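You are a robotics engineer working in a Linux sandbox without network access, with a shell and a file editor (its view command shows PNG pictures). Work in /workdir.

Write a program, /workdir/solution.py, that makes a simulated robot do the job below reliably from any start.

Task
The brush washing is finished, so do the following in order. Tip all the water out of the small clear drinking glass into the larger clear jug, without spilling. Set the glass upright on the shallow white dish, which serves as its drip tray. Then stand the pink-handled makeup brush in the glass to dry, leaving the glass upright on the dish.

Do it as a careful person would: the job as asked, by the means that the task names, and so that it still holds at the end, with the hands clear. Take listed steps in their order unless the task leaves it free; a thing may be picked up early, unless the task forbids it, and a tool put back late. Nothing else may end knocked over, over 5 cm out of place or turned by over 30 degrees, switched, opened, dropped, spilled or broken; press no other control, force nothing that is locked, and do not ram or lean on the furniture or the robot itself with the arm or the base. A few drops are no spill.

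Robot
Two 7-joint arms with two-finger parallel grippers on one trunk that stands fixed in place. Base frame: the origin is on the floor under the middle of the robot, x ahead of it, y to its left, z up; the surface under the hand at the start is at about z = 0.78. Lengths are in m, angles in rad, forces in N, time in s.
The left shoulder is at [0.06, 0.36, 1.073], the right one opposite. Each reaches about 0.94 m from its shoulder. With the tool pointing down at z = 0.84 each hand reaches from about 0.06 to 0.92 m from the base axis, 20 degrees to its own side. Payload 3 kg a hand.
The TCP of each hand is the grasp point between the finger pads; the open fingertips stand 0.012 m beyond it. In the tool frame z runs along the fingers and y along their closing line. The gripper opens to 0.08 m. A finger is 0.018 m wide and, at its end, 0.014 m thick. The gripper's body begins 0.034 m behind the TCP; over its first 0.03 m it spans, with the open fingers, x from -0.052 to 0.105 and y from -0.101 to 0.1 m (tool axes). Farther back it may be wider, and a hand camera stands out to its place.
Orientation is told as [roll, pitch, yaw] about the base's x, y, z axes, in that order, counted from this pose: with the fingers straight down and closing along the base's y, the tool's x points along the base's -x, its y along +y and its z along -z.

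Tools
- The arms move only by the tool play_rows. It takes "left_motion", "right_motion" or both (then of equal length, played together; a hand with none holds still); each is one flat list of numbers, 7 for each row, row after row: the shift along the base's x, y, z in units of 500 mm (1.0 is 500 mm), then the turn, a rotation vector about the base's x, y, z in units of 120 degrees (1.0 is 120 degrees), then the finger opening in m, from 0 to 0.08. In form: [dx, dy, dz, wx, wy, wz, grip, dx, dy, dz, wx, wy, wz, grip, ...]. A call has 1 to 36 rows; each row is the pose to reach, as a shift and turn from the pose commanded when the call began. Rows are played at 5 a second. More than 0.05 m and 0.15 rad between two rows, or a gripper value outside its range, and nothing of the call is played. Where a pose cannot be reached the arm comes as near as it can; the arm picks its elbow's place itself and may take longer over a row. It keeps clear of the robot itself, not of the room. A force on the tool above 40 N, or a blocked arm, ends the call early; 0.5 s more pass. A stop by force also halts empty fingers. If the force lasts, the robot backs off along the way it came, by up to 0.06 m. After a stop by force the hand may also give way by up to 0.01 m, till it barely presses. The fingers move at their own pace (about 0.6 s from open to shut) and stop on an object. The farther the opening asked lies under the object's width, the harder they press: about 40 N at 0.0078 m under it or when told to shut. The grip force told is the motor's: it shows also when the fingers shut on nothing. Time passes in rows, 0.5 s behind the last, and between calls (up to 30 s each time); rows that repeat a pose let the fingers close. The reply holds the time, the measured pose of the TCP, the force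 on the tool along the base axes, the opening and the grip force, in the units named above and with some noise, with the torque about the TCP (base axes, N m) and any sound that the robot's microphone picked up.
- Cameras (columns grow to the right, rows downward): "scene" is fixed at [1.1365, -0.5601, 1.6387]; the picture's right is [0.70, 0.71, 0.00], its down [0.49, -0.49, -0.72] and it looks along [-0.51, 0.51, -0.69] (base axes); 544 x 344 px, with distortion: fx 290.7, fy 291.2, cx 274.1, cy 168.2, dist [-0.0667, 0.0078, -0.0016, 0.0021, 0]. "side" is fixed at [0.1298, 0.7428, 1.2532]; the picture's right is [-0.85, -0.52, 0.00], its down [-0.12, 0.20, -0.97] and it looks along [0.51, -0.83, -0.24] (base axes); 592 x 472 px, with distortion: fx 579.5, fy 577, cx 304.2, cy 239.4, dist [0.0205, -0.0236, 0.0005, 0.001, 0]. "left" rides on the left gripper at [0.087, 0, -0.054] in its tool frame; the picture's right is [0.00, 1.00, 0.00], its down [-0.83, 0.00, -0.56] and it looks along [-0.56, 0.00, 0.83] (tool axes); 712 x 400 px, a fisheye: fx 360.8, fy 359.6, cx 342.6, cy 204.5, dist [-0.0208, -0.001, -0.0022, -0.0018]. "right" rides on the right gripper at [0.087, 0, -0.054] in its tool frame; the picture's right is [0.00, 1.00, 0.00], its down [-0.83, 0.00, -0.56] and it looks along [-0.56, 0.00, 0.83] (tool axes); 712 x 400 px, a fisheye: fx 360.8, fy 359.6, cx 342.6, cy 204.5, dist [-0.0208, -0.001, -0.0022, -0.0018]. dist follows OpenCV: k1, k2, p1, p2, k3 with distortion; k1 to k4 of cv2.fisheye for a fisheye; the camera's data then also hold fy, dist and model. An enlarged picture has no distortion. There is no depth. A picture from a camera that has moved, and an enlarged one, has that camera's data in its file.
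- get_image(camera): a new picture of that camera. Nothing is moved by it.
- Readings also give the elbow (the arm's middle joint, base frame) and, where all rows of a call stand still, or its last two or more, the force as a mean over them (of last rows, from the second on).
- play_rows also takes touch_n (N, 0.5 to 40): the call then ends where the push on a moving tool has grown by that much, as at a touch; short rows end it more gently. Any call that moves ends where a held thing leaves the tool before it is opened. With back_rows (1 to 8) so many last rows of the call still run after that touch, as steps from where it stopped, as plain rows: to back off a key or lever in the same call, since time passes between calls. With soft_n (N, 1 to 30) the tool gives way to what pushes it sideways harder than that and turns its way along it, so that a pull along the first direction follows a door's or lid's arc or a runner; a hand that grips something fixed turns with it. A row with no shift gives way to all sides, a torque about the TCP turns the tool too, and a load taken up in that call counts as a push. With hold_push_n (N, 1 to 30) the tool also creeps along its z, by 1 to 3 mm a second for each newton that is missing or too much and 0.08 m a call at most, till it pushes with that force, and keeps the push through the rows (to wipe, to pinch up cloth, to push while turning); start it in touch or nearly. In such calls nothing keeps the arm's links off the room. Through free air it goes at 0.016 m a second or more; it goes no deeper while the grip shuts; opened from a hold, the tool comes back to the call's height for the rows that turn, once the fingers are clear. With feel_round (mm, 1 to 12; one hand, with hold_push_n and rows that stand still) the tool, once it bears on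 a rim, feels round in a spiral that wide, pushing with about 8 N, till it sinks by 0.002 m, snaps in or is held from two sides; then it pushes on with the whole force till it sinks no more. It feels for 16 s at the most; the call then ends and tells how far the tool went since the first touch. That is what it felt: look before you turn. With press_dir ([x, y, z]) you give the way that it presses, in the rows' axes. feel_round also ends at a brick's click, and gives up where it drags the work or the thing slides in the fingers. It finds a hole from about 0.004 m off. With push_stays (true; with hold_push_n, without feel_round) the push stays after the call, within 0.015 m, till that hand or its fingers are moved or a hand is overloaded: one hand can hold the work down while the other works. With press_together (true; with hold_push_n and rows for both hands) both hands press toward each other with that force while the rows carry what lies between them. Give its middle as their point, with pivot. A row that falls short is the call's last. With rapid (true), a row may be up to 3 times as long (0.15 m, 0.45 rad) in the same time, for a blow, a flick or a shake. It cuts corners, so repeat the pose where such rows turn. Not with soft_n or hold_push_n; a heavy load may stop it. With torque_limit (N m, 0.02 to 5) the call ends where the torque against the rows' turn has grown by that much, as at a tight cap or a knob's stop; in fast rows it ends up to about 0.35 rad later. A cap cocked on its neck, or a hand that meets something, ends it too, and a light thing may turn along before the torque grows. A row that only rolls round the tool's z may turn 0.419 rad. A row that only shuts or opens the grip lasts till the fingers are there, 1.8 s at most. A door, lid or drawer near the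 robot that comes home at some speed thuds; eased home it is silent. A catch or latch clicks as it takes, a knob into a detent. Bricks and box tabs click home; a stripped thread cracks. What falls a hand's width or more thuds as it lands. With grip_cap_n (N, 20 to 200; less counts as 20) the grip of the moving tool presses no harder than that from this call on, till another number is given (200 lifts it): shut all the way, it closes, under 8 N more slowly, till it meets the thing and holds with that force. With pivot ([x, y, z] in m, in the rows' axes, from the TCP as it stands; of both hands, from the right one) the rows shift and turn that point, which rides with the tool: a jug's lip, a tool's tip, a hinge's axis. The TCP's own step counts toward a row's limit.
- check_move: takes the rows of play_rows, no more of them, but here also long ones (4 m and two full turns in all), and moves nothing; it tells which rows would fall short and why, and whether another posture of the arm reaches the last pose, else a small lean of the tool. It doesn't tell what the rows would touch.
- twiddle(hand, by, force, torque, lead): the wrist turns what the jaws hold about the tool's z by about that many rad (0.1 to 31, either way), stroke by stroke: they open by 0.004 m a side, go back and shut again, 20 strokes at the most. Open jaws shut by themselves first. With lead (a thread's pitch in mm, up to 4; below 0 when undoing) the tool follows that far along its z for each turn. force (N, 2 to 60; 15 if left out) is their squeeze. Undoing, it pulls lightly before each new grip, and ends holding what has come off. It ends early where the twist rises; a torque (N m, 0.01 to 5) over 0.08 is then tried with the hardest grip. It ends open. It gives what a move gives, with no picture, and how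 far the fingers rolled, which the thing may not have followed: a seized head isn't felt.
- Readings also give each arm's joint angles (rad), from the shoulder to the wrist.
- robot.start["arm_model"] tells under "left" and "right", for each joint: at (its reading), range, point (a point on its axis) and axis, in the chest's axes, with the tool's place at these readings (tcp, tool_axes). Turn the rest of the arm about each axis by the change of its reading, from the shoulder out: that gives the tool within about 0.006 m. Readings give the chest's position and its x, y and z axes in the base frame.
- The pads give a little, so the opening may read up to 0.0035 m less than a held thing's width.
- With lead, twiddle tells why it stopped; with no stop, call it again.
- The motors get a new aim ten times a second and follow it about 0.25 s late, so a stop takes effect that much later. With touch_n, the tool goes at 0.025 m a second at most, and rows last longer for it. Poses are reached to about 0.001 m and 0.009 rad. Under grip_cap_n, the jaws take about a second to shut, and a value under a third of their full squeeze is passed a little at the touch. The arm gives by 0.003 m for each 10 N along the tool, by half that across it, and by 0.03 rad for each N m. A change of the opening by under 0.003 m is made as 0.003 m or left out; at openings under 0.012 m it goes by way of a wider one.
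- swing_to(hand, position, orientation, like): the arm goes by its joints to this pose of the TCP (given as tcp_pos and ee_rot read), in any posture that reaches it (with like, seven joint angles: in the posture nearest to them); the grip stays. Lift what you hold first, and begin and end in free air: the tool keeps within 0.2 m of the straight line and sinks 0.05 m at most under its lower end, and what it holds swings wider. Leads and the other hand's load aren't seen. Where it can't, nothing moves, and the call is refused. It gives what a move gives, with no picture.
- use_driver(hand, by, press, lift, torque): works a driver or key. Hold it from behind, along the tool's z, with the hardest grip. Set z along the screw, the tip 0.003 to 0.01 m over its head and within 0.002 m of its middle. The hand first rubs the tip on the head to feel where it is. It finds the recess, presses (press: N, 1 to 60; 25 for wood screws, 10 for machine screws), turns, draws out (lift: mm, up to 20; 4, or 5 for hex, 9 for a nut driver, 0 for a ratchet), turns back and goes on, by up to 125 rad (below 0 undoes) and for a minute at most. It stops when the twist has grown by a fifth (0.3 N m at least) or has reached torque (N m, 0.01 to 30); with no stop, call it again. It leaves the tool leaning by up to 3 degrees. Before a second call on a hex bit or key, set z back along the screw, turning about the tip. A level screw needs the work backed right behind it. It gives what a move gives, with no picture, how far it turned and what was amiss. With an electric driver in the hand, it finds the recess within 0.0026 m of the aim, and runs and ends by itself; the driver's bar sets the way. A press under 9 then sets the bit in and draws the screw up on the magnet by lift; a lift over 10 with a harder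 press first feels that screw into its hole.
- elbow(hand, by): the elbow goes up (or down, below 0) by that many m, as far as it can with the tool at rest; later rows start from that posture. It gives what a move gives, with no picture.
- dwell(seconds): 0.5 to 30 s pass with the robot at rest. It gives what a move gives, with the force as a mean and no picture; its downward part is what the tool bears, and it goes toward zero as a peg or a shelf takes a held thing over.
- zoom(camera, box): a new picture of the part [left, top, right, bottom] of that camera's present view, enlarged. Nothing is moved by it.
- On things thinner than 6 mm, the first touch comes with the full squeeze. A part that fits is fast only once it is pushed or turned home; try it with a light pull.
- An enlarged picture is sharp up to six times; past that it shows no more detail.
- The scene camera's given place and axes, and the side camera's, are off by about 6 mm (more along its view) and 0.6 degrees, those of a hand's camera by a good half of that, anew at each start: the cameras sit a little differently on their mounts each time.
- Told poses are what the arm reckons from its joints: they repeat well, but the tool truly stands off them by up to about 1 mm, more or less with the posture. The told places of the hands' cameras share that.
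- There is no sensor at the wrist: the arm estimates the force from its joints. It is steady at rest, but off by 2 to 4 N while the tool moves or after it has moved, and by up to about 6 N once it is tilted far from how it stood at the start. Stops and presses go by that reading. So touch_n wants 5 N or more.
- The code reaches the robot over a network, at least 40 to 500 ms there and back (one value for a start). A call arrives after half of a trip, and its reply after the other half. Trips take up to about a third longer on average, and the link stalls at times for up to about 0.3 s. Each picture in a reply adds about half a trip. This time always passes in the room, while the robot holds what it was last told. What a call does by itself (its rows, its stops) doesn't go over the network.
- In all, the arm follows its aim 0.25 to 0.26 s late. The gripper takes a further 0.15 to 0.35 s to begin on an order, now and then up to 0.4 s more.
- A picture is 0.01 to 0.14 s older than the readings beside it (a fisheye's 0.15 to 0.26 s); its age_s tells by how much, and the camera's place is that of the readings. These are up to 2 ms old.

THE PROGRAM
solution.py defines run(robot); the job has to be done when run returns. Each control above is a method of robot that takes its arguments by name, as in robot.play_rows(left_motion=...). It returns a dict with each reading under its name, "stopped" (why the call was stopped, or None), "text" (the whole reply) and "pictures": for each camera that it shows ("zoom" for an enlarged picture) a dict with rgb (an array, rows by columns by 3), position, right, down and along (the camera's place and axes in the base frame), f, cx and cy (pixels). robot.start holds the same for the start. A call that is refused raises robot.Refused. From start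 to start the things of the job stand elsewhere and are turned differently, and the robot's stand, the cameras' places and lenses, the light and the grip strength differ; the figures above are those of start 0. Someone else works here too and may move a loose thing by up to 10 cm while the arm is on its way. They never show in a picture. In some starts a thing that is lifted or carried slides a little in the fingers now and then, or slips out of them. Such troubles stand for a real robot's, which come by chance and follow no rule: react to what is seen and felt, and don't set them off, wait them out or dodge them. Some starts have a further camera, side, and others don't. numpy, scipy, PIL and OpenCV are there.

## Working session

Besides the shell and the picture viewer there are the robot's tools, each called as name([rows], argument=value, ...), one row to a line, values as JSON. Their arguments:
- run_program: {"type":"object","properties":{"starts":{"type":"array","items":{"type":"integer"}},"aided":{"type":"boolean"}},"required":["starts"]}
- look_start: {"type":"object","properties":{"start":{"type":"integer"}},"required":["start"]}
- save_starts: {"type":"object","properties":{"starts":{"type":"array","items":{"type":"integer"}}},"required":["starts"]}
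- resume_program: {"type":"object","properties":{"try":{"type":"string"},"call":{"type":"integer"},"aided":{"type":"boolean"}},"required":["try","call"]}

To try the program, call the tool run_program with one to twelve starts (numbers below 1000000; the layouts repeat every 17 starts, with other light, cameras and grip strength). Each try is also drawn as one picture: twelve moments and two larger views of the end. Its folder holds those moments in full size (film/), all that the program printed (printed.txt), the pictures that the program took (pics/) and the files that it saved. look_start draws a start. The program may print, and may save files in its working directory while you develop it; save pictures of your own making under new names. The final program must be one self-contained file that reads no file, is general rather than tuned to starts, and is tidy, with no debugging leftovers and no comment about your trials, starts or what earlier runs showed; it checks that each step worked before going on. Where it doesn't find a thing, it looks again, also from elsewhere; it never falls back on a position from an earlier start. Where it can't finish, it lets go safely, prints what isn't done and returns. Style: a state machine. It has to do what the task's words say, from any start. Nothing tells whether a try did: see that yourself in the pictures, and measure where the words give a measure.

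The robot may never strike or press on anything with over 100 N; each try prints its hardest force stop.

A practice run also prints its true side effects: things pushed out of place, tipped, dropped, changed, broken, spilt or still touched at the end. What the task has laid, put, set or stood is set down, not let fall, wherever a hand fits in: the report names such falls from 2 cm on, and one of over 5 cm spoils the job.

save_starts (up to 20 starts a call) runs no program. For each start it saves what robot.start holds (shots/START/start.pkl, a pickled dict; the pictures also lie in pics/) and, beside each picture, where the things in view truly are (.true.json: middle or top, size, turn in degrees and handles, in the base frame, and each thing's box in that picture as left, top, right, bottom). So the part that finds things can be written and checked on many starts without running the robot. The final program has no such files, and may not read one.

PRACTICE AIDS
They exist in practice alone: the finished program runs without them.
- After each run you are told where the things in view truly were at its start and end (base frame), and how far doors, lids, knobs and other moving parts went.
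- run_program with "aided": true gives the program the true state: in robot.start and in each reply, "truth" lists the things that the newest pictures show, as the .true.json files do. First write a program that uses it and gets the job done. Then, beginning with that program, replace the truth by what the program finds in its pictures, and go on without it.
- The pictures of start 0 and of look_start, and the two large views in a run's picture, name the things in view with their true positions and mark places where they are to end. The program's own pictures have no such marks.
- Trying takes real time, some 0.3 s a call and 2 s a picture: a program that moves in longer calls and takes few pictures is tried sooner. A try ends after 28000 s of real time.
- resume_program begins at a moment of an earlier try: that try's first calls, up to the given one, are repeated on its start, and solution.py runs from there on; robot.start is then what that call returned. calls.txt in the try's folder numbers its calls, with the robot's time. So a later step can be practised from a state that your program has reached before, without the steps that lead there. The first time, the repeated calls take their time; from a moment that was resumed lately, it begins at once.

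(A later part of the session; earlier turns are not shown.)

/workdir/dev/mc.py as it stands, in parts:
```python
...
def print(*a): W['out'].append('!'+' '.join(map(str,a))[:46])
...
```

run_program(starts=[1,4,6,13,14,5], aided=true)

```text
start 1: the program ran to its end; ended at 175 s after 104 calls; force stops 4, the hardest at 54 N; side effects: none; picture: runs/017_start1/film.png
truly, at the start (base frame, m): rinse glass middle [0.732, 0.442, 0.828], turned -150.0 degrees; water jug middle [0.723, 0.051, 0.852], turned 18.0 degrees; trinket dish middle [0.629, -0.16, 0.792], turned -65.0 degrees; makeup brush middle [0.806, -0.235, 0.796], turned 63.0 degrees
truly, at the end (base frame, m): rinse glass middle [0.632, -0.161, 0.836], turned -123.0 degrees; water jug middle [0.723, 0.051, 0.852], turned 18.0 degrees; trinket dish middle [0.632, -0.16, 0.792], turned -68.0 degrees; makeup brush middle [0.804, -0.234, 0.796], turned 64.0 degrees; makeup brush middle [0.94, -0.08, 0.796], turned 176.0 degrees; red flat shoe middle [1.03, -0.288, 0.813], turned -90.0 degrees; red flat shoe middle [1.03, -0.192, 0.813], turned -90.0 degrees; polish cap middle [0.88, 0.07, 0.821], turned 90.0 degrees; polish cap middle [0.97, 0.05, 0.821], turned 110.0 degrees; nail polish middle [0.88, 0.07, 0.805], turned 90.0 degrees; nail polish middle [0.97, 0.05, 0.805], turned 110.0 degrees; soap pump middle [1.183, -0.105, 0.943], slid to -0.0 (shut 0.0, open 0.013); cotton neckerchief middle [1.02, -0.54, 0.793], its own corners [[1.161, -0.676, 0.793], [1.157, -0.41, 0.793], [0.884, -0.413, 0.793], [0.891, -0.676, 0.793]], 98% lying open; wool pressing mat middle [1.02, -0.545, 0.786], turned 90.0 degrees
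truly, parts that move: left table drawer slides from 0 (shut) to 330 (open) mm: 0 at the start, 0 to 0 on the way, 0 at the end; glass cleaner trigger turns from 0 (shut) to 20 (open) degrees: -0 at the start, -0 to -0 on the way, -0 at the end; powder compact lid turns from 0 (shut) to 115 (open) degrees: -0 at the start, -0 to -0 on the way, -0 at the end; middle table drawer slides from 0 (shut) to 330 (open) mm: 0 at the start, 0 to 0 on the way, 0 at the end; right table drawer slides from 0 (shut) to 330 (open) mm: 0 at the start, 0 to 0 on the way, 0 at the end; soap pump slides from 0 (shut) to 13 (open) mm: -0 at the start, -0 to -0 on the way, -0 at the end
STAND_BRUSH: stopped in row 6 (right hand): the force on the tool passed its limit at 51 N (the readings are from after the stop); the commanded pose is now the measured one
STAND_BRUSH: stopped in row 6 (right hand): the force on the tool passed its limit at 53 N (the readings are from after the stop); the commanded pose is now the measured one
STAND_BRUSH: stopped in row 6 (right hand): the force on the tool passed its limit at 54 N (the readings are from after the stop); the commanded pose is now the measured one
STAND_BRUSH: stopped in row 6 (right hand): the force on the tool passed its limit at 52 N (the readings are from after the stop); the commanded pose is now the measured one
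Not done: standing the brush in the glass

start 4: the program ran to its end; ended at 131 s after 67 calls; force stops 0; side effects: none; picture: runs/017_start4/film.png
truly, at the start (base frame, m): rinse glass middle [0.717, 0.464, 0.828], turned -1.0 degrees; water jug middle [0.594, 0.087, 0.852], turned -25.0 degrees; trinket dish middle [0.603, -0.199, 0.792], turned -62.0 degrees; makeup brush middle [0.594, -0.442, 0.796], turned -91.0 degrees
truly, at the end (base frame, m): rinse glass middle [0.604, -0.199, 0.836], turned 19.0 degrees; water jug middle [0.594, 0.087, 0.852], turned -25.0 degrees; trinket dish middle [0.604, -0.199, 0.792], turned -63.0 degrees; makeup brush middle [0.616, -0.199, 0.871], turned -3.0 degrees; polish cap middle [0.83, 0.12, 0.821], turned 90.0 degrees; nail polish middle [0.83, 0.12, 0.805], turned 90.0 degrees; makeup brush middle [0.89, -0.03, 0.796], turned 176.0 degrees
truly, parts that move: left table drawer slides from 0 (shut) to 330 (open) mm: 0 at the start, 0 to 0 on the way, 0 at the end; glass cleaner trigger turns from 0 (shut) to 20 (open) degrees: -0 at the start, -0 to -0 on the way, -0 at the end; middle table drawer slides from 0 (shut) to 330 (open) mm: 0 at the start, 0 to 0 on the way, 0 at the end; right table drawer slides from 0 (shut) to 330 (open) mm: 0 at the start, 0 to 0 on the way, 0 at the end
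Done: the water is in the jug, the glass on the dish and the brush in the glass.

start 6: the program ran to its end; ended at 170 s after 96 calls; force stops 0; side effects: none; picture: runs/017_start6/film.png
truly, at the start (base frame, m): rinse glass middle [0.681, 0.251, 0.828], turned -141.0 degrees; water jug middle [0.699, 0.022, 0.852], turned 146.0 degrees; trinket dish middle [0.633, -0.175, 0.792], turned -31.0 degrees; makeup brush middle [0.632, -0.35, 0.796], turned -83.0 degrees
truly, at the end (base frame, m): rinse glass middle [0.633, -0.176, 0.836], turned -135.0 degrees; water jug middle [0.699, 0.022, 0.852], turned 146.0 degrees; trinket dish middle [0.632, -0.176, 0.792], turned -29.0 degrees; makeup brush middle [0.646, -0.171, 0.871], turned -2.0 degrees; polish cap middle [0.88, 0.07, 0.821], turned 90.0 degrees; makeup brush middle [0.94, -0.08, 0.796], turned 176.0 degrees; nail polish middle [0.88, 0.07, 0.805], turned 90.0 degrees
truly, parts that move: right table drawer slides from 0 (shut) to 330 (open) mm: 0 at the start, 0 to 0 on the way, 0 at the end; middle table drawer slides from 0 (shut) to 330 (open) mm: 0 at the start, 0 to 0 on the way, 0 at the end; powder compact lid turns from 0 (shut) to 115 (open) degrees: -0 at the start, -0 to -0 on the way, -0 at the end
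TAKE_GLASS: stopped in row 8 (left hand): the held thing left the tool; the commanded pose is now the measured one
The left hand has lost its load.
Done: the water is in the jug, the glass on the dish and the brush in the glass.

start 13: the program ran to its end; ended at 173 s after 102 calls; force stops 0; side effects: blush brush is still touched; picture: runs/017_start13/film.png
truly, at the start (base frame, m): rinse glass middle [0.741, 0.261, 0.828], turned -5.0 degrees; water jug middle [0.594, 0.079, 0.852], turned -154.0 degrees; trinket dish middle [0.651, -0.114, 0.792], turned 96.0 degrees; makeup brush middle [0.738, -0.273, 0.796], turned 5.0 degrees
truly, at the end (base frame, m): rinse glass middle [0.654, -0.113, 0.836], turned 33.0 degrees; water jug middle [0.594, 0.079, 0.852], turned -154.0 degrees; trinket dish middle [0.653, -0.114, 0.792], turned 95.0 degrees; makeup brush middle [0.662, -0.109, 0.985], turned 56.0 degrees; makeup brush middle [0.89, -0.08, 0.796], turned 176.0 degrees; polish cap middle [0.83, 0.07, 0.821], turned 90.0 degrees; nail polish middle [0.83, 0.07, 0.805], turned 90.0 degrees; polish cap middle [0.92, 0.05, 0.821], turned 110.0 degrees; nail polish middle [0.92, 0.05, 0.805], turned 110.0 degrees; lipstick cap middle [0.89, 0.15, 0.83], turned 90.0 degrees; lipstick middle [0.89, 0.15, 0.814], turned 90.0 degrees; lipstick cap middle [0.84, 0.23, 0.83], turned 90.0 degrees; red flat shoe middle [0.98, -0.192, 0.813], turned -90.0 degrees; lipstick middle [0.84, 0.23, 0.814], turned 90.0 degrees; red flat shoe middle [0.98, -0.288, 0.813], turned -90.0 degrees
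truly, parts that move: middle table drawer slides from 0 (shut) to 330 (open) mm: 0 at the start, 0 to 0 on the way, 0 at the end; powder compact lid turns from 0 (shut) to 115 (open) degrees: -0 at the start, -0 to -0 on the way, -0 at the end; soap pump slides from 0 (shut) to 13 (open) mm: -0 at the start, -0 to -0 on the way, -0 at the end
STAND_BRUSH: the right hand fell short of its goal
RECOVER: the right hand fell short of its goal
STAND_BRUSH: the right hand fell short of its goal
RECOVER: the right hand fell short of its goal
STAND_BRUSH: the right hand fell short of its goal
RECOVER: the right hand fell short of its goal
STAND_BRUSH: the right hand fell short of its goal
The right hand stays where it is: the right hand fell short of its goal
Not done: standing the brush in the glass

start 14: the program ran to its end; ended at 187 s after 108 calls; force stops 4, the hardest at 56 N; side effects: none; picture: runs/017_start14/film.png
truly, at the start (base frame, m): rinse glass middle [0.743, 0.315, 0.828], turned -133.0 degrees; water jug middle [0.74, 0.027, 0.852], turned -166.0 degrees; trinket dish middle [0.628, -0.139, 0.792], turned -24.0 degrees; makeup brush middle [0.807, -0.284, 0.796], turned 30.0 degrees
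truly, at the end (base frame, m): rinse glass middle [0.629, -0.14, 0.836], turned -98.0 degrees; water jug middle [0.74, 0.027, 0.852], turned -166.0 degrees; trinket dish middle [0.63, -0.14, 0.792], turned -28.0 degrees; makeup brush middle [0.808, -0.286, 0.796], turned 30.0 degrees; makeup brush middle [0.94, -0.08, 0.796], turned 176.0 degrees; red flat shoe middle [1.03, -0.288, 0.813], turned -90.0 degrees; red flat shoe middle [1.03, -0.192, 0.813], turned -90.0 degrees; cotton neckerchief middle [1.02, -0.54, 0.793], its own corners [[1.161, -0.676, 0.793], [1.157, -0.41, 0.793], [0.884, -0.413, 0.793], [0.891, -0.676, 0.793]], 98% lying open; wool pressing mat middle [1.02, -0.545, 0.786], turned 90.0 degrees; polish cap middle [0.88, 0.07, 0.821], turned 90.0 degrees; polish cap middle [0.97, 0.05, 0.821], turned 110.0 degrees; nail polish middle [0.88, 0.07, 0.805], turned 90.0 degrees; soap pump middle [1.183, -0.105, 0.943], slid to -0.0 (shut 0.0, open 0.013); nail polish middle [0.97, 0.05, 0.805], turned 110.0 degrees; lipstick cap middle [0.89, 0.23, 0.83], turned 90.0 degrees
truly, parts that move: left table drawer slides from 0 (shut) to 330 (open) mm: 0 at the start, 0 to 0 on the way, 0 at the end; middle table drawer slides from 0 (shut) to 330 (open) mm: 0 at the start, 0 to 0 on the way, 0 at the end; powder compact lid turns from 0 (shut) to 115 (open) degrees: -0 at the start, -0 to -0 on the way, -0 at the end; right table drawer slides from 0 (shut) to 330 (open) mm: 0 at the start, 0 to 0 on the way, 0 at the end; soap pump slides from 0 (shut) to 13 (open) mm: -0 at the start, -0 to -0 on the way, -0 at the end
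STAND_BRUSH: stopped in row 6 (right hand): the force on the tool passed its limit at 52 N (the readings are from after the stop); the commanded pose is now the measured one
STAND_BRUSH: stopped in row 6 (right hand): the force on the tool passed its limit at 56 N (the readings are from after the stop); the commanded pose is now the measured one
STAND_BRUSH: stopped in row 6 (right hand): the force on the tool passed its limit at 53 N (the readings are from after the stop); the commanded pose is now the measured one
STAND_BRUSH: stopped in row 6 (right hand): the force on the tool passed its limit at 54 N (the readings are from after the stop); the commanded pose is now the measured one
Not done: standing the brush in the glass

start 5: the program ran to its end; ended at 144 s after 83 calls; force stops 0; side effects: none; picture: runs/017_start5/film.png
truly, at the start (base frame, m): rinse glass middle [0.764, 0.375, 0.828], turned 67.0 degrees; water jug middle [0.635, 0.077, 0.852], turned -128.0 degrees; trinket dish middle [0.598, -0.138, 0.792], turned 88.0 degrees; makeup brush middle [0.653, -0.279, 0.796], turned 179.0 degrees
truly, at the end (base frame, m): rinse glass middle [0.6, -0.132, 0.836], turned 93.0 degrees; water jug middle [0.635, 0.077, 0.852], turned -128.0 degrees; trinket dish middle [0.6, -0.133, 0.792], turned 88.0 degrees; makeup brush middle [0.606, -0.121, 0.87], turned 54.0 degrees; polish cap middle [0.83, 0.12, 0.821], turned 90.0 degrees; makeup brush middle [0.89, -0.03, 0.796], turned 176.0 degrees; nail polish middle [0.83, 0.12, 0.805], turned 90.0 degrees
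truly, parts that move: glass cleaner trigger turns from 0 (shut) to 20 (open) degrees: -0 at the start, -0 to -0 on the way, -0 at the end; middle table drawer slides from 0 (shut) to 330 (open) mm: 0 at the start, 0 to 0 on the way, 0 at the end; powder compact lid turns from 0 (shut) to 115 (open) degrees: -0 at the start, -0 to -0 on the way, -0 at the end
STAND_BRUSH: the right hand's load did not come down on its place
Done: the water is in the jug, the glass on the dish and the brush in the glass.
```

```bash
cd /workdir; for s in 1 13; do echo == $s; awk '/take_brush_R1/{f=1} f' runs/017_start$s/dbg.txt | grep -v 'find jug' | cut -c1-190 | head -42; done; sed -n 60,85p runs/017_start1/calls.txt | cut -c1-200
```

```text
== 1
LOOK take_brush_R1 t 96.4 [ 0.7678 -0.3069  0.9732] w 0.0799 F [ 0.9 -1.9 -0.1] q [ 0.051  0.501 -0.096  1.721  0.962  0.86   1.361]
   find brush 0.13 1.75 [ 0.7865 -0.2677  0.79  ] 64.0 d 2.4 
LOOK take_brush_R2 t 98.9 [ 0.7736 -0.2944  0.8583] w 0.048 F [ 0.2 -2.7  0.6] q [ 0.024  0.709 -0.024  1.674  1.091  0.735  1.185]
   find brush 0.13 1.75 [ 0.7868 -0.2675  0.79  ] 64.0 d 0.4 
   feel left 0.0011 F [ 1.1  0.3 -0.9] 
   fingers 0.0202 34.8
   plan -80.0 [ 0.4678  0.0393 -0.0304  1.9193  0.3029  1.0192 -1.0971] [0.005  0.2001 1.1176 0.3125] 0
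LOOK stand_brush_L1 t 109.8 [0.5908 0.0688 1.1314] w 0.0799 F [-0.3  0.  -0.5] q [ 0.468  0.04  -0.03   1.922  0.295  1.018 -1.093]
   find dish 0.13 1.25 [ 0.6282 -0.1555  0.78  ]  d 4.9 err [-1.8  4.5]
   find glass 0.13 1.00 [ 0.6295 -0.1548  0.788 ]  d 4.6 err [-1.5  4.2]
   plan 50.0 [ 0.1676  0.0559 -0.081   2.5057  2.346   1.3313  0.4122] [0.3527 0.1005 0.4063 0.2212] 8
LOOK stand_brush_L2 t 114.4 [0.591  0.0689 1.1314] w 0.0799 F [-0.5 -1.3 -0.6] q [ 0.468  0.04  -0.03   1.92   0.297  1.018 -1.094]
   held [-6.1  0.  -3.3] [-9.9  0.   1.9] [ -2.1 -37. ] 
   find dish 0.13 1.27 [ 0.6283 -0.1559  0.78  ]  d 0.5 err [-1.7  4.1]
   find glass 0.13 0.97 [ 0.6296 -0.1544  0.788 ]  d 0.5 err [-1.4  4.6]
LOOK stand_brush_L3 t 116.5 [0.5909 0.0693 1.1315] w 0.0799 F [ 0.5  0.3 -0.9] q [ 0.468  0.04  -0.03   1.922  0.297  1.018 -1.094]
   held [-1.5  0.  -1.1] [-0.8  0.  -2. ] [  0.4 -36.6] 
   find dish 0.13 1.25 [ 0.6289 -0.1556  0.78  ]  d 0.6 err [-1.1  4.4]
   find glass 0.13 1.02 [ 0.6286 -0.1551  0.788 ]  d 1.2 err [-2.4  3.9]
PRINT STAND_BRUSH: stopped in row 6 (right hand): the force on the tool passed its limit at 51 N (the readings are from after the stop); the commanded pose is now the measured one
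   fingers 0.0202 34.7
   plan -80.0 [ 0.4282  0.0276  0.005   1.9335  0.3025  1.0178 -1.1017] [0.0065 0.1539 1.1033 0.3136] 0
LOOK stand_brush_L4 t 123.6 [0.5881 0.0729 1.1329] w 0.0799 F [1.  0.6 1. ] q [ 0.464  0.026 -0.031  1.936  0.307  1.018 -1.107]
   find dish 0.13 1.24 [ 0.629  -0.1555  0.78  ]  d 0.2 err [-2.   4.5]
   find glass 0.13 1.07 [ 0.6288 -0.1541  0.788 ]  d 1.0 err [-2.2  4.9]
   plan 50.0 [ 0.1197  0.0683 -0.0362  2.5091  2.3559  1.3719  0.3984] [0.1453 0.1006 0.4121 0.2189] 8
LOOK stand_brush_L5 t 125.8 [0.5883 0.0725 1.1325] w 0.0799 F [0.8 0.5 0.2] q [ 0.464  0.028 -0.031  1.934  0.307  1.018 -1.105]
   held [0.2 0.  1.1] [ 1.5  0.  -0.6] [  0.7 -35.9] 
   find dish 0.13 1.27 [ 0.6291 -0.1554  0.78  ]  d 0.1 err [-1.9  4.6]
   find glass 0.13 0.93 [ 0.6299 -0.1538  0.788 ]  d 1.1 err [-1.1  5.2]
LOOK stand_brush_L6 t 127.8 [0.5885 0.0732 1.1327] w 0.0799 F [ 0.8  0.7 -0.5] q [ 0.464  0.026 -0.031  1.934  0.307  1.018 -1.105]
   held [-0.8  0.  -1.5] [-2.1  0.   0.2] [ -0.7 -36.6] 
   find dish 0.13 1.24 [ 0.629  -0.1555  0.78  ]  d 0.2 err [-2.   4.5]
   find glass 0.13 1.02 [ 0.6286 -0.1546  0.788 ]  d 1.6 err [-2.4  4.4]
PRINT STAND_BRUSH: stopped in row 6 (right hand): the force on the tool passed its limit at 53 N (the readings are from after the stop); the commanded pose is now the measured one
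   fingers 0.0202 34.3
   plan -80.0 [ 0.4287  0.0267  0.0038  1.9345  0.3027  1.0179 -1.1025] [0.0045 0.1529 1.1024 0.3137] 0
LOOK stand_brush_L7 t 134.9 [0.5884 0.0729 1.1319] w 0.0799 F [0.5 0.9 0. ] q [ 0.464  0.028 -0.031  1.936  0.307  1.016 -1.107]
   find dish 0.13 1.22 [ 0.6295 -0.1558  0.78  ]  d 0.6 err [-1.5  4.2]
   find glass 0.13 1.03 [ 0.6294 -0.1558  0.788 ]  d 1.4 err [-2.6  4.2]
   plan 50.0 [ 0.0924  0.0671 -0.0111  2.5083  2.3556  1.3692  0.3985] [0.1422 0.1012 0.4161 0.2192] 8
LOOK stand_brush_L8 t 137.3 [0.5881 0.0729 1.1322] w 0.0799 F [0.5 0.3 0.2] q [ 0.463  0.026 -0.031  1.936  0.307  1.018 -1.107]
== 13
LOOK take_brush_R1 t 98.2 [ 0.693  -0.2776  0.981 ] w 0.08 F [2.3 1.4 0. ] q [-0.047  0.234  0.157  2.222 -0.243  0.171 -2.909]
   find brush 0.13 1.78 [ 0.6983 -0.275   0.79  ] 4.9 d 4.4 
LOOK take_brush_R2 t 100.8 [ 0.6817 -0.2767  0.8659] w 0.048 F [ 3.7 -0.4 -0.4] q [ 0.141  0.469 -0.075  2.238 -0.414 -0.099 -2.719]
   find brush 0.13 1.71 [ 0.6993 -0.2772  0.79  ] 2.0 d 2.5 
   feel left 0.0005 F [ 0.7  1.5 -0.5] 
   fingers 0.0192 25.8
   plan -80.0 [ 0.342   0.0474  0.0043  1.9036  0.3135  1.0521 -1.1874] [0.0063 0.2055 1.1333 0.3117] 0
LOOK stand_brush_L1 t 111.8 [0.6129 0.1156 1.1321] w 0.08 F [-0.5  0.6  1.7] q [ 0.393  0.049 -0.047  1.902  0.319  1.052 -1.19 ]
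   find dish 0.13 1.12 [ 0.6523 -0.1132  0.78  ]  d 1.0 err [0.3 0.8]
   find glass 0.13 1.08 [ 0.6519 -0.118   0.788 ]  d 5.9 err [-0.1 -4. ]
   plan 52.0 [0.1496 0.05   0.0353 2.3691 2.2707 1.0528 0.5291] [0.4905 0.0729 0.4523 0.2263] 44
LOOK stand_brush_L2 t 121.4 [0.6125 0.1163 1.1319] w 0.08 F [0.5 0.1 1.9] q [ 0.391  0.045 -0.047  1.906  0.319  1.052 -1.192]
   held [-3.9  0.  -0.9] [-7.3  0.   5.9] [ -2.5 -27.5] 
   find dish 0.13 1.13 [ 0.6523 -0.113   0.78  ]  d 0.3 err [0.3 1. ]
   find glass 0.13 1.09 [ 0.6517 -0.1111  0.788 ]  d 6.9 err [-0.3  2.9]
LOOK stand_brush_L3 t 123.6 [0.6124 0.1166 1.132 ] w 0.08 F [-0.7  0.4  2.4] q [ 0.391  0.045 -0.047  1.906  0.319  1.052 -1.192]
   held [2.9 0.  1.9] [3.4 0.  0.9] [  0.4 -27.1] 
   find dish 0.13 1.11 [ 0.6523 -0.1127  0.78  ]  d 0.3 err [0.3 1.3]
   find glass 0.13 1.09 [ 0.6518 -0.1172  0.788 ]  d 6.1 err [-0.2 -3.2]
PRINT STAND_BRUSH: the right hand fell short of its goal
   fingers 0.0192 25.6
PRINT RECOVER: the right hand fell short of its goal
   fingers 0.0192 26.3
   plan -80.0 [ 0.3795  0.0492 -0.0247  1.9018  0.314   1.0498 -1.1794] [0.0068 0.1569 1.135  0.3115] 0
LOOK stand_brush_L4 t 133.3 [0.6118 0.1106 1.1322] w 0.08 F [-2.3  1.   0.8] q [ 0.396  0.051 -0.042  1.901  0.318  1.051 -1.182]
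   find dish 0.13 1.10 [ 0.652  -0.1124  0.78  ]  d 0.4 err [0.  1.6]
   find glass 0.13 1.18 [ 0.653  -0.1174  0.788 ]  d 1.2 err [-0.  -3.4]
   plan 52.0 [0.1583 0.0598 0.0115 2.3856 2.2876 1.1107 0.5047] [0.141  0.0761 0.445  0.2239] 21
LOOK stand_brush_L5 t 135.6 [0.6119 0.1108 1.1322] w 0.08 F [-3.1  0.7  0.6] q [ 0.396  0.051 -0.042  1.901  0.318  1.051 -1.182]
   held [-2.4  0.  -1.2] [-2.9  0.  -0.2] [ -0.4 -27.5] 
   find dish 0.13 1.08 [ 0.6517 -0.1133  0.78  ]  d 0.9 err [-0.3  0.7]
   find glass 0.13 1.04 [ 0.6531 -0.1114  0.788 ]  d 6.0 err [0.1 2.6]
LOOK stand_brush_L6 t 137.8 [0.6117 0.1111 1.1324] w 0.08 F [-3.3 -0.4  0.6] q [ 0.396  0.049 -0.042  1.901  0.318  1.051 -1.182]
   held [-1.2  0.  -1. ] [-1.2  0.  -1. ] [  0.  -27.5] 
   find dish 0.13 1.09 [ 0.6519 -0.1125  0.78  ]  d 0.8 err [-0.1  1.5]
   find glass 0.13 1.13 [ 0.6534 -0.1175  0.788 ]  d 6.1 err [ 0.4 -3.5]
PRINT STAND_BRUSH: the right hand fell short of its goal
   fingers 0.0192 25.9
PRINT RECOVER: the right hand fell short of its goal
   fingers 0.0192 26.4
   plan -80.0 [ 0.3749  0.0543 -0.0207  1.8955  0.3137  1.0512 -1.1795] [0.006  0.1572 1.1413 0.311 ] 0
LOOK stand_brush_L7 t 147.3 [0.6131 0.1109 1.1323] w 0.08 F [-2.6  0.2  2.5] q [ 0.396  0.052 -0.042  1.897  0.307  1.049 -1.178]
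60 114.6 s get_image
61 116.5 s play_rows
62 116.6 s get_image
63 118.0 s play_rows
64 119.9 s play_rows
65 121.0 s play_rows
66 122.6 s play_rows
67 123.6 s play_rows
68 123.7 s get_image
69 125.8 s swing_to
70 125.9 s get_image
71 127.8 s play_rows
72 128.0 s get_image
73 129.3 s play_rows
74 131.2 s play_rows
75 132.3 s play_rows
76 133.9 s play_rows
77 134.9 s play_rows
78 135.1 s get_image
79 137.3 s swing_to
80 137.5 s get_image
81 139.6 s play_rows
82 139.7 s get_image
83 141.1 s play_rows
84 143.1 s play_rows
85 144.1 s play_rows
```

View /workdir/runs/017_start1/film.png

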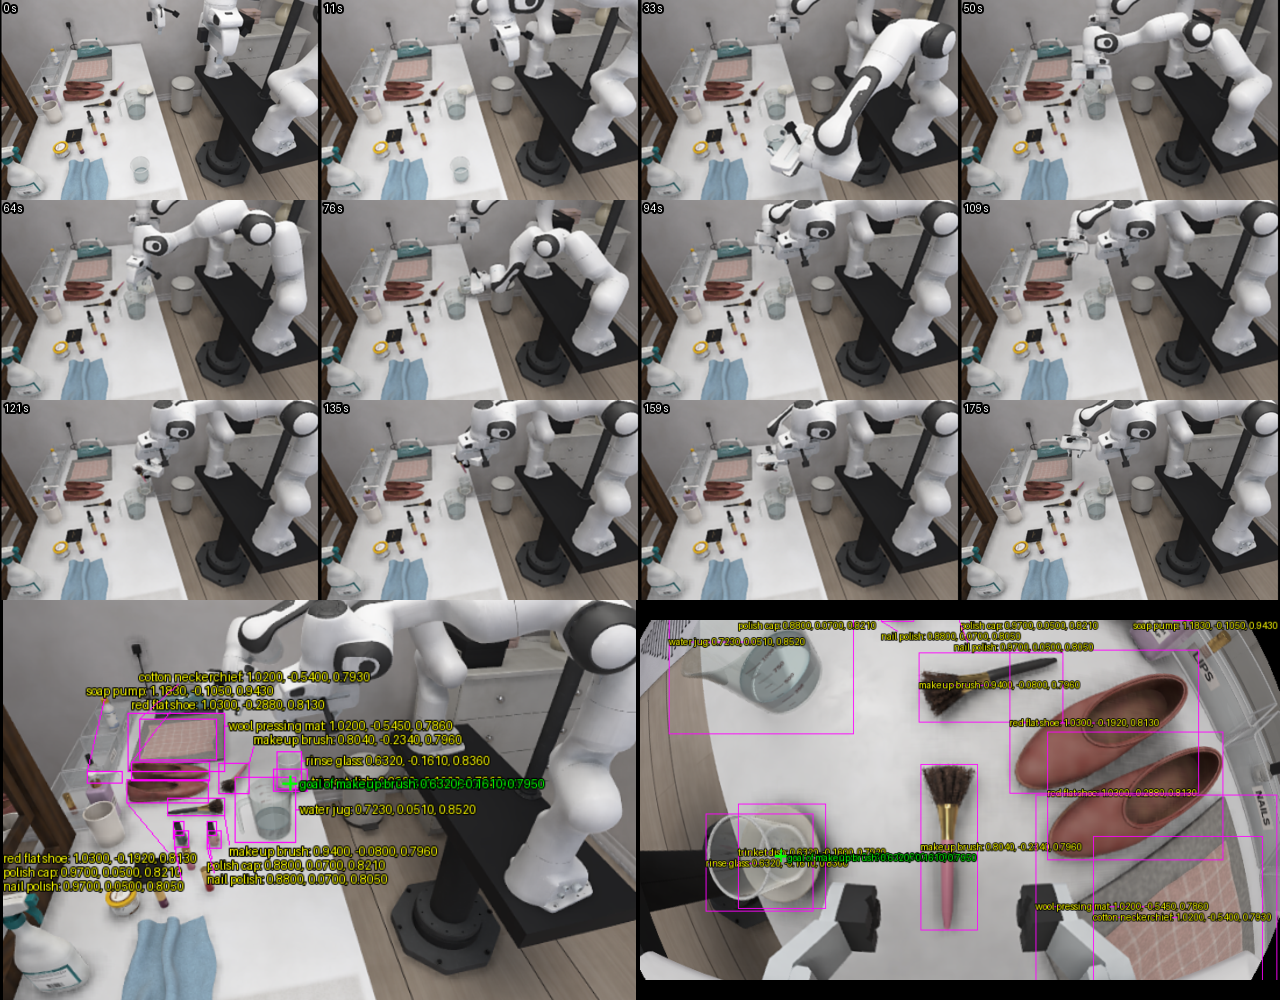

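```bash
cd /workdir; for d in runs/013_* runs/014_* runs/017_*; do echo "== $d"; awk '/set_glass_R[23]/{f=1} f' $d/dbg.txt | grep -E 'plan|held|feel|PRINT' | grep -v 'plan -\?[678]0.0 \[ 0' | cut -c1-150 | head -12; done; grep -n "dip" runs/012_start13/solution.py | sed -n 1,40p
```

```text
== runs/013_start0
   feel left 0.0139 F [-1.2  1.4  1.4] stopped in row 8 (left hand): the force on the tool changed 
   feel left 0.014 F [-1.3  2.   1. ] stopped in row 7 (left hand): the force on the tool changed 
   plan 10.0 [-0.1009  0.3424 -0.0003  1.8169 -0.0721  1.145  -0.3524] [0.1215 0.0853 0.8795 0.2194] 21
   feel left 0.0008 F [ 0.2  1.2 -0.9] 
   plan 1.0 [ 0.292  -0.3542  0.066   2.5424 -1.9334  0.3147 -1.0088] [0.3161 0.0598 0.3461 0.291 ] 21
   held [-1.1  0.   0.5] [-2.5 12.5]
   held [-0.3  0.  -1.5] [ 0.4 12.9]
   feel left 0.0004 F [-0.9 -0.7 -0.3] 
PRINT Done: the water is in the jug, the glass on the dish and the brush in the glass.
== runs/013_start1
   feel left 0.0116 F [-1.2 -0.7  1.6] stopped in row 9 (left hand): the force on the tool changed 
   feel left 0.0106 F [-2.6  0.3  3.8] stopped in row 7 (left hand): the force on the tool changed 
   plan -20.0 [ 0.6289  0.8971 -0.7536  1.1747  0.765   1.2234  1.8841] [2.9541 0.0087 0.1929 0.0875] 62
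PRINT TAKE_BRUSH: the brush is not where it was seen
   plan -10.0 [ 0.6151  0.9644 -0.7693  1.059   0.7974  1.2696  1.9196] [3.0791 0.0022 0.1574 0.0539] 67
PRINT TAKE_BRUSH: the brush is not where it was seen
   plan -20.0 [ 0.6334  0.9257 -0.7858  1.1449  0.7962  1.2369  1.9253] [2.8101 0.0069 0.1516 0.0819] 62
   feel left 0.0004 F [ 1.2 -0.5 -0.4] 
   held [-17.8   0.   -2.8] [ -3.6 -18.4]
   held [-2.7  0.  -2.4] [  0.4 -18.1]
   feel left 0.0094 F [ 0.3 -3.1  0.6] stopped in row 8 (right hand): the force on the tool changed
   feel left 0.0095 F [ 0.8 -2.8  1.4] stopped in row 4 (right hand): the force on the tool changed
== runs/014_start14
== runs/014_start2
   feel left 0.0133 F [ 2.6  1.3 -0.3] stopped in row 9 (left hand): the force on the tool changed by as much as was asked; the commanded p
   feel left 0.0133 F [1.5 1.5 0.6] stopped in row 6 (left hand): the force on the tool changed by as much as was asked; the commanded p
   plan 100.0 [ 0.1992  0.5329 -0.1694  1.5658  0.2992  1.0595  1.4755] [ 2.5855 -0.0034  0.358   0.148 ] 78
   feel left 0.0008 F [0.8 0.6 1.6] 
   plan 39.0 [ 0.351  -0.3397 -0.0188  2.5345  1.9399  0.3323  1.0111] [0.3744 0.1122 0.3449 0.2893] 33
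   held [-0.7  0.   0.3] [-0.2  0.   2.4] [-0.7 14.3] 
   held [-1.9  0.   1.6] [-2.7  0.  -1.6] [ 1.1 15.4] 
   feel left 0.0006 F [ 1.1 -0.8  1.4] 
PRINT Done: the water is in the jug, the glass on the dish and the brush in the glass.
== runs/014_start3
   feel left 0.005 F [ 0.9 -3.3  0.8] stopped in row 14 (left hand): the force on the tool changed by as much as was asked; the commanded 
   plan 100.0 [-0.8282  0.1993  0.8532  2.2028 -0.1717  0.6442 -3.2866] [0.3735 0.0954 0.3612 0.1928] 21
   feel left 0.0004 F [-1.1 -1.   0.7] 
   plan 6.0 [ 0.4122 -0.2422  0.0395  2.4365 -1.9392  0.3286 -1.0099] [0.4639 0.0511 0.368  0.2785] 26
   held [ 6.6  0.  -4.5] [ 7.7  0.  -0.4] [-1.4 13.7] 
   held [-1.   0.   0.8] [-1.8  0.  -2.4] [ 1.1 14.8] 
   feel left 0.0004 F [-0.2  5.5 -1.2] 
PRINT Done: the water is in the jug, the glass on the dish and the brush in the glass.
== runs/014_start4
   plan -30.0 [ 1.5746  0.4106 -0.9077  1.9381 -1.6742 -0.0371 -1.1007] [2.673  0.     0.2458 0.1282] 20
PRINT SET_GLASS: swing_to was refused: it found no way there; nothing moved
   plan -30.0 [ 1.5739  0.4094 -0.9062  1.9388 -1.6752 -0.036  -1.1005] [2.67   0.     0.2459 0.1283] 20
PRINT SET_GLASS: swing_to was refused: it found no way there; nothing moved
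   plan -30.0 [ 1.5749  0.4108 -0.9081  1.938  -1.6744 -0.0374 -1.1004] [2.6695 0.     0.2457 0.1282] 20
PRINT SET_GLASS: swing_to was refused: it found no way there; nothing moved
   plan False [-0.3918  0.3474 -0.0054  2.0692  1.8895  1.2008  0.688 ] [0.281  0.0675 0.901  0.169 ] 5
   feel left 0.006 F [-3.   0.8  0.4] stopped in row 14 (left hand): the force on the tool changed by as much as was asked; the commanded 
PRINT Not done: setting the glass on the dish; standing the brush in the glass
== runs/014_start6
   plan -10.0 [ 0.8055  0.3076  0.0779  1.9219 -1.4567  0.5795 -1.2737] [0.5752 0.0559 0.5775 0.1222] 9
PRINT SET_GLASS: swing_to was refused: it found no way there; nothing moved
   plan 80.0 [-0.5112  0.2145  0.0719  2.0921  1.1259  1.5153  0.8028] [0.0125 0.2642 0.9448 0.2912] 0
   plan -10.0 [ 0.8062  0.3067  0.0778  1.9231 -1.4569  0.5799 -1.273 ] [0.5743 0.0562 0.5777 0.1225] 9
PRINT SET_GLASS: swing_to was refused: it found no way there; nothing moved
   plan 80.0 [-0.5107  0.2134  0.071   2.0936  1.1259  1.5155  0.8023] [0.0117 0.2639 0.9433 0.2914] 0
   plan -10.0 [ 0.8058  0.3072  0.0782  1.9225 -1.4567  0.58   -1.2733] [0.5748 0.0562 0.5777 0.1223] 9
PRINT SET_GLASS: swing_to was refused: it found no way there; nothing moved
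   plan False [ 0.0347  0.1745 -0.0121  2.3017  2.3086  1.0008  0.4861] [0.2364 0.087  0.4669 0.2034] 5
   feel left 0.0061 F [-1.5 -0.3 -5.1] stopped in row 14 (left hand): the force on the tool changed by as much as was asked; the commanded 
PRINT Not done: setting the glass on the dish; standing the brush in the glass
== runs/014_start7
   feel left 0.0091 F [-2.3 -1.8  1.8] stopped in row 12 (left hand): the force on the tool changed by as much as was asked; the commanded 
   plan 100.0 [-0.3037  0.4428  0.005   1.7458 -0.0358  0.7804 -2.9853] [0.4967 0.0631 0.6254 0.1234] 7
   feel left 0.0006 F [ 0.5 -0.6 -1. ] 
   plan -9.0 [ 0.1905 -0.155   0.0108  2.3495 -1.9424  0.3372 -1.012 ] [0.4467 0.0454 0.3878 0.2668] 49
   held [-0.6  0.  -0.3] [1.7 0.  9.2] [-3.2 11.7] 
   held [ 0.3  0.  -1.3] [1.5 0.  5. ] [-2.1  9.6] 
   feel left 0.0003 F [ 1.2  0.8 -2. ] 
PRINT Done: the water is in the jug, the glass on the dish and the brush in the glass.
== runs/014_start9
   feel left 0.0063 F [ 5.4 -1.4  4.2] stopped in row 13 (left hand): the force on the tool changed by as much as was asked; the commanded 
   plan 100.0 [-1.2794 -1.6973  1.167   2.9694  1.1419  1.5958 -2.8505] [ 4.9185 -0.0093  0.03   -0.0491] 0
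   feel left 0.0004 F [0.8 0.4 2.4] 
   plan -90.0 [ 0.8552 -0.3481  0.0127  2.3545  0.2615  0.9089 -0.841 ] [0.2073 0.053  0.6824 0.3252] 0
   plan 98.0 [-1.3523 -0.7532  0.7709  2.5972  1.0577  2.172   0.5441] [0.8743 0.0679 0.2339 0.2551] 4
   held [6.8 0.  1.9] [ 6.2  0.  -0.2] [ 0.7 15.8] 
   held [5.6 0.  2.7] [ 8.4  0.  14.3] [-3.9 11.9] 
   feel left 0.0011 F [-2.3  1.5  2.6] 
PRINT Done: the water is in the jug, the glass on the dish and the brush in the glass.
== runs/017_start1
   feel left 0.0103 F [-2.  -0.4  3.3] stopped in row 10 (left hand): the force on the tool changed by as much as was asked; the commanded 
   feel left 0.0104 F [-1.6 -0.7  4. ] stopped in row 7 (left hand): the force on the tool changed by as much as was asked; the commanded p
   plan 50.0 [ 0.0319  0.4995 -0.0746  1.7244  0.9556  0.8537  1.3568] [ 3.6825 -0.0042  0.7201  0.1149] 58
   feel left 0.0011 F [ 1.1  0.3 -0.9] 
   plan 50.0 [ 0.1676  0.0559 -0.081   2.5057  2.346   1.3313  0.4122] [0.3527 0.1005 0.4063 0.2212] 8
   held [-6.1  0.  -3.3] [-9.9  0.   1.9] [ -2.1 -37. ] 
   held [-1.5  0.  -1.1] [-0.8  0.  -2. ] [  0.4 -36.6] 
PRINT STAND_BRUSH: stopped in row 6 (right hand): the force on the tool passed its limit at 51 N (the readings are from after the stop); the commanded
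   plan 50.0 [ 0.1197  0.0683 -0.0362  2.5091  2.3559  1.3719  0.3984] [0.1453 0.1006 0.4121 0.2189] 8
   held [0.2 0.  1.1] [ 1.5  0.  -0.6] [  0.7 -35.9] 
   held [-0.8  0.  -1.5] [-2.1  0.   0.2] [ -0.7 -36.6] 
PRINT STAND_BRUSH: stopped in row 6 (right hand): the force on the tool passed its limit at 53 N (the readings are from after the stop); the commanded
== runs/017_start13
   feel left 0.0128 F [-4.4  0.8  5.4] stopped in row 9 (left hand): the force on the tool changed by as much as was asked; the commanded p
   feel left 0.0128 F [-3.8  0.   5.6] stopped in row 7 (left hand): the force on the tool changed by as much as was asked; the commanded p
   plan 60.0 [-0.0038  0.2332  0.1156  2.223  -0.2097  0.1668 -2.9282] [1.4926 0.026  0.4833 0.1618] 93
   feel left 0.0005 F [ 0.7  1.5 -0.5] 
   plan 52.0 [0.1496 0.05   0.0353 2.3691 2.2707 1.0528 0.5291] [0.4905 0.0729 0.4523 0.2263] 44
   held [-3.9  0.  -0.9] [-7.3  0.   5.9] [ -2.5 -27.5] 
   held [2.9 0.  1.9] [3.4 0.  0.9] [  0.4 -27.1] 
PRINT STAND_BRUSH: the right hand fell short of its goal
PRINT RECOVER: the right hand fell short of its goal
   plan 52.0 [0.1583 0.0598 0.0115 2.3856 2.2876 1.1107 0.5047] [0.141  0.0761 0.445  0.2239] 21
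   held [-2.4  0.  -1.2] [-2.9  0.  -0.2] [ -0.4 -27.5] 
   held [-1.2  0.  -1. ] [-1.2  0.  -1. ] [  0.  -27.5] 
== runs/017_start14
   feel left 0.0108 F [ 0.2  2.6 -2.1] stopped in row 10 (left hand): the force on the tool changed by as much as was asked; the commanded 
   feel left 0.0107 F [ 1.2  2.6 -0.6] stopped in row 7 (left hand): the force on the tool changed by as much as was asked; the commanded p
   plan 50.0 [0.0703 0.3436 0.0032 2.0173 1.1456 0.3345 1.633 ] [1.604  0.0336 0.4439 0.1215] 63
   feel left 0.0007 F [-2.4  1.7 -0.8] 
   plan 51.0 [ 0.1716  0.0728 -0.0545  2.4868  2.3506  1.3317  0.4113] [0.3961 0.0821 0.4101 0.2184] 5
   held [-5.  0. -2.] [-11.5   0.    6.6] [ -3.6 -38.7] 
   held [-1.6  0.  -1.3] [ 1.1  0.  -4.7] [  1.4 -37.2] 
PRINT STAND_BRUSH: stopped in row 6 (right hand): the force on the tool passed its limit at 52 N (the readings are from after the stop); the commanded
   plan 51.0 [ 0.119   0.0834 -0.0163  2.4994  2.3592  1.3849  0.3933] [0.1421 0.0866 0.4141 0.2162] 4
   held [0.5 0.  1.8] [-0.2  0.   2.6] [ -0.4 -37.6] 
   held [-0.   0.  -1.9] [-0.7  0.  -1.1] [ -0.4 -37.9] 
PRINT STAND_BRUSH: stopped in row 6 (right hand): the force on the tool passed its limit at 56 N (the readings are from after the stop); the commanded
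== runs/017_start4
   feel left 0.0088 F [-0.1  1.4  0.5] stopped in row 13 (left hand): the force on the tool changed by as much as was asked; the commanded 
   plan 100.0 [-0.2614  0.1819 -0.0838  2.1449  0.2365  0.8813 -2.0265] [0.1036 0.1595 0.7898 0.242 ] 1
   feel left 0.0013 F [-0.7 -0.1  1. ] 
   plan -3.0 [ 0.2488 -0.3151  0.047   2.5077 -1.9416  0.3269 -1.0039] [0.3256 0.0579 0.3522 0.2869] 16
   held [-1.1  0.  -1.2] [-0.3  0.   2. ] [-1.1 13.9] 
   held [-0.2  0.  -2. ] [1.6 0.  6.5] [-2.9 11. ] 
   feel left 0.0009 F [4.4 2.  2.4] 
PRINT Done: the water is in the jug, the glass on the dish and the brush in the glass.
== runs/017_start5
   feel left 0.0044 F [1.3 1.8 1. ] stopped in row 14 (left hand): the force on the tool changed by as much as was asked; the commanded 
   feel left 0.0009 F [0.1 0.9 1.1] 
   plan 52.0 [ 0.1967 -0.204   0.0672  2.4578  1.9212  0.6559  0.8965] [0.3319 0.0788 0.5536 0.2715] 21
   held [ 0.   0.  -0.5] [-0.7  0.   6. ] [-2.1 -6.9] 
   held [-0.7  0.  -0.5] [-0.7  0.  -0.5] [ 0.  -6.9] 
   feel left 0.0161 F [ 0.6 -0.6  0.7] stopped in row 4 (right hand): the force on the tool changed by as much as was asked; the commanded 
   feel left 0.0159 F [-0.5 -0.4  0.4] stopped in row 4 (right hand): the force on the tool changed by as much as was asked; the commanded 
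PRINT STAND_BRUSH: the right hand's load did not come down on its place
   plan 52.0 [ 0.1955 -0.2078  0.0514  2.4778  1.9677  0.6965  0.843 ] [0.1592 0.0815 0.5374 0.2714] 20
   held [ 0.5  0.  -1. ] [0.4 0.  0. ] [-0.4 -7.3] 
   held [-0.9  0.   1.4] [-0.9  0.   1.4] [ 0.  -7.3] 
   feel left 0.001 F [ 0.4 -2.   0. ] 
== runs/017_start6
   feel left 0.0064 F [ 0.  -1.8 -5.2] stopped in row 13 (left hand): the force on the tool changed by as much as was asked; the commanded 
   plan 100.0 [-0.1358  0.2559 -0.0265  2.0401  0.2232  0.9045 -1.9815] [0.082  0.1091 0.8995 0.2287] 4
   feel left 0.0005 F [-0.2 -0.2  0.9] 
   plan -2.0 [ 0.2328 -0.214   0.0884  2.4069 -1.9467  0.323  -0.9965] [0.3257 0.0571 0.3744 0.2748] 10
   held [-2.8  0.  -1.9] [-1.7  0.   2.3] [-1.4 13.5] 
   held [-0.6  0.  -0.9] [0.1 0.  2.2] [-1.1 12.4] 
   feel left 0.0002 F [ 1.  -1.1 -0.1] 
PRINT Done: the water is in the jug, the glass on the dish and the brush in the glass.
51:def aim(yaw, dip):
52:    """Tool axes with the fingers pointing toward yaw, dip below level, and the camera on top."""
53:    z = heading(yaw) * np.cos(dip) - UP * np.sin(dip)
54:    x = heading(yaw) * np.sin(dip) + UP * np.cos(dip)
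```

```bash
cd /workdir; python - <<'E'
import cv2,glob,numpy as np
ims=[]
for s,fs in ((1,None),(13,None),(5,None)):
    print(sorted(x.split('/')[-1] for x in glob.glob(f'runs/017_start{s}/film/*')))
E
cat runs/017_start13/calls.txt | sed -n 55,75p
```

```text
['00_0s.png', '01_11s.png', '02_33s.png', '03_50s.png', '04_64s.png', '05_76s.png', '06_94s.png', '07_109s.png', '08_121s.png', '09_135s.png', '10_159s.png', '11_175s.png']
['00_0s.png', '01_11s.png', '02_32s.png', '03_53s.png', '04_68s.png', '05_80s.png', '06_98s.png', '07_111s.png', '08_125s.png', '09_139s.png', '10_164s.png', '11_173s.png']
['00_0s.png', '01_15s.png', '02_29s.png', '03_44s.png', '04_64s.png', '05_77s.png', '06_83s.png', '07_94s.png', '08_107s.png', '09_122s.png', '10_136s.png', '11_144s.png']
55 111.8 s play_rows
56 112.0 s get_image
57 115.5 s swing_to
58 118.7 s swing_to
59 121.4 s swing_to
60 121.6 s get_image
61 123.6 s play_rows
62 123.8 s get_image
63 125.2 s play_rows
64 127.1 s play_rows
65 128.3 s play_rows
66 130.2 s play_rows
67 131.3 s play_rows
68 132.3 s play_rows
69 133.3 s play_rows
70 133.6 s get_image
71 135.6 s swing_to
72 135.8 s get_image
73 137.8 s play_rows
74 138.0 s get_image
75 139.4 s play_rows
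```

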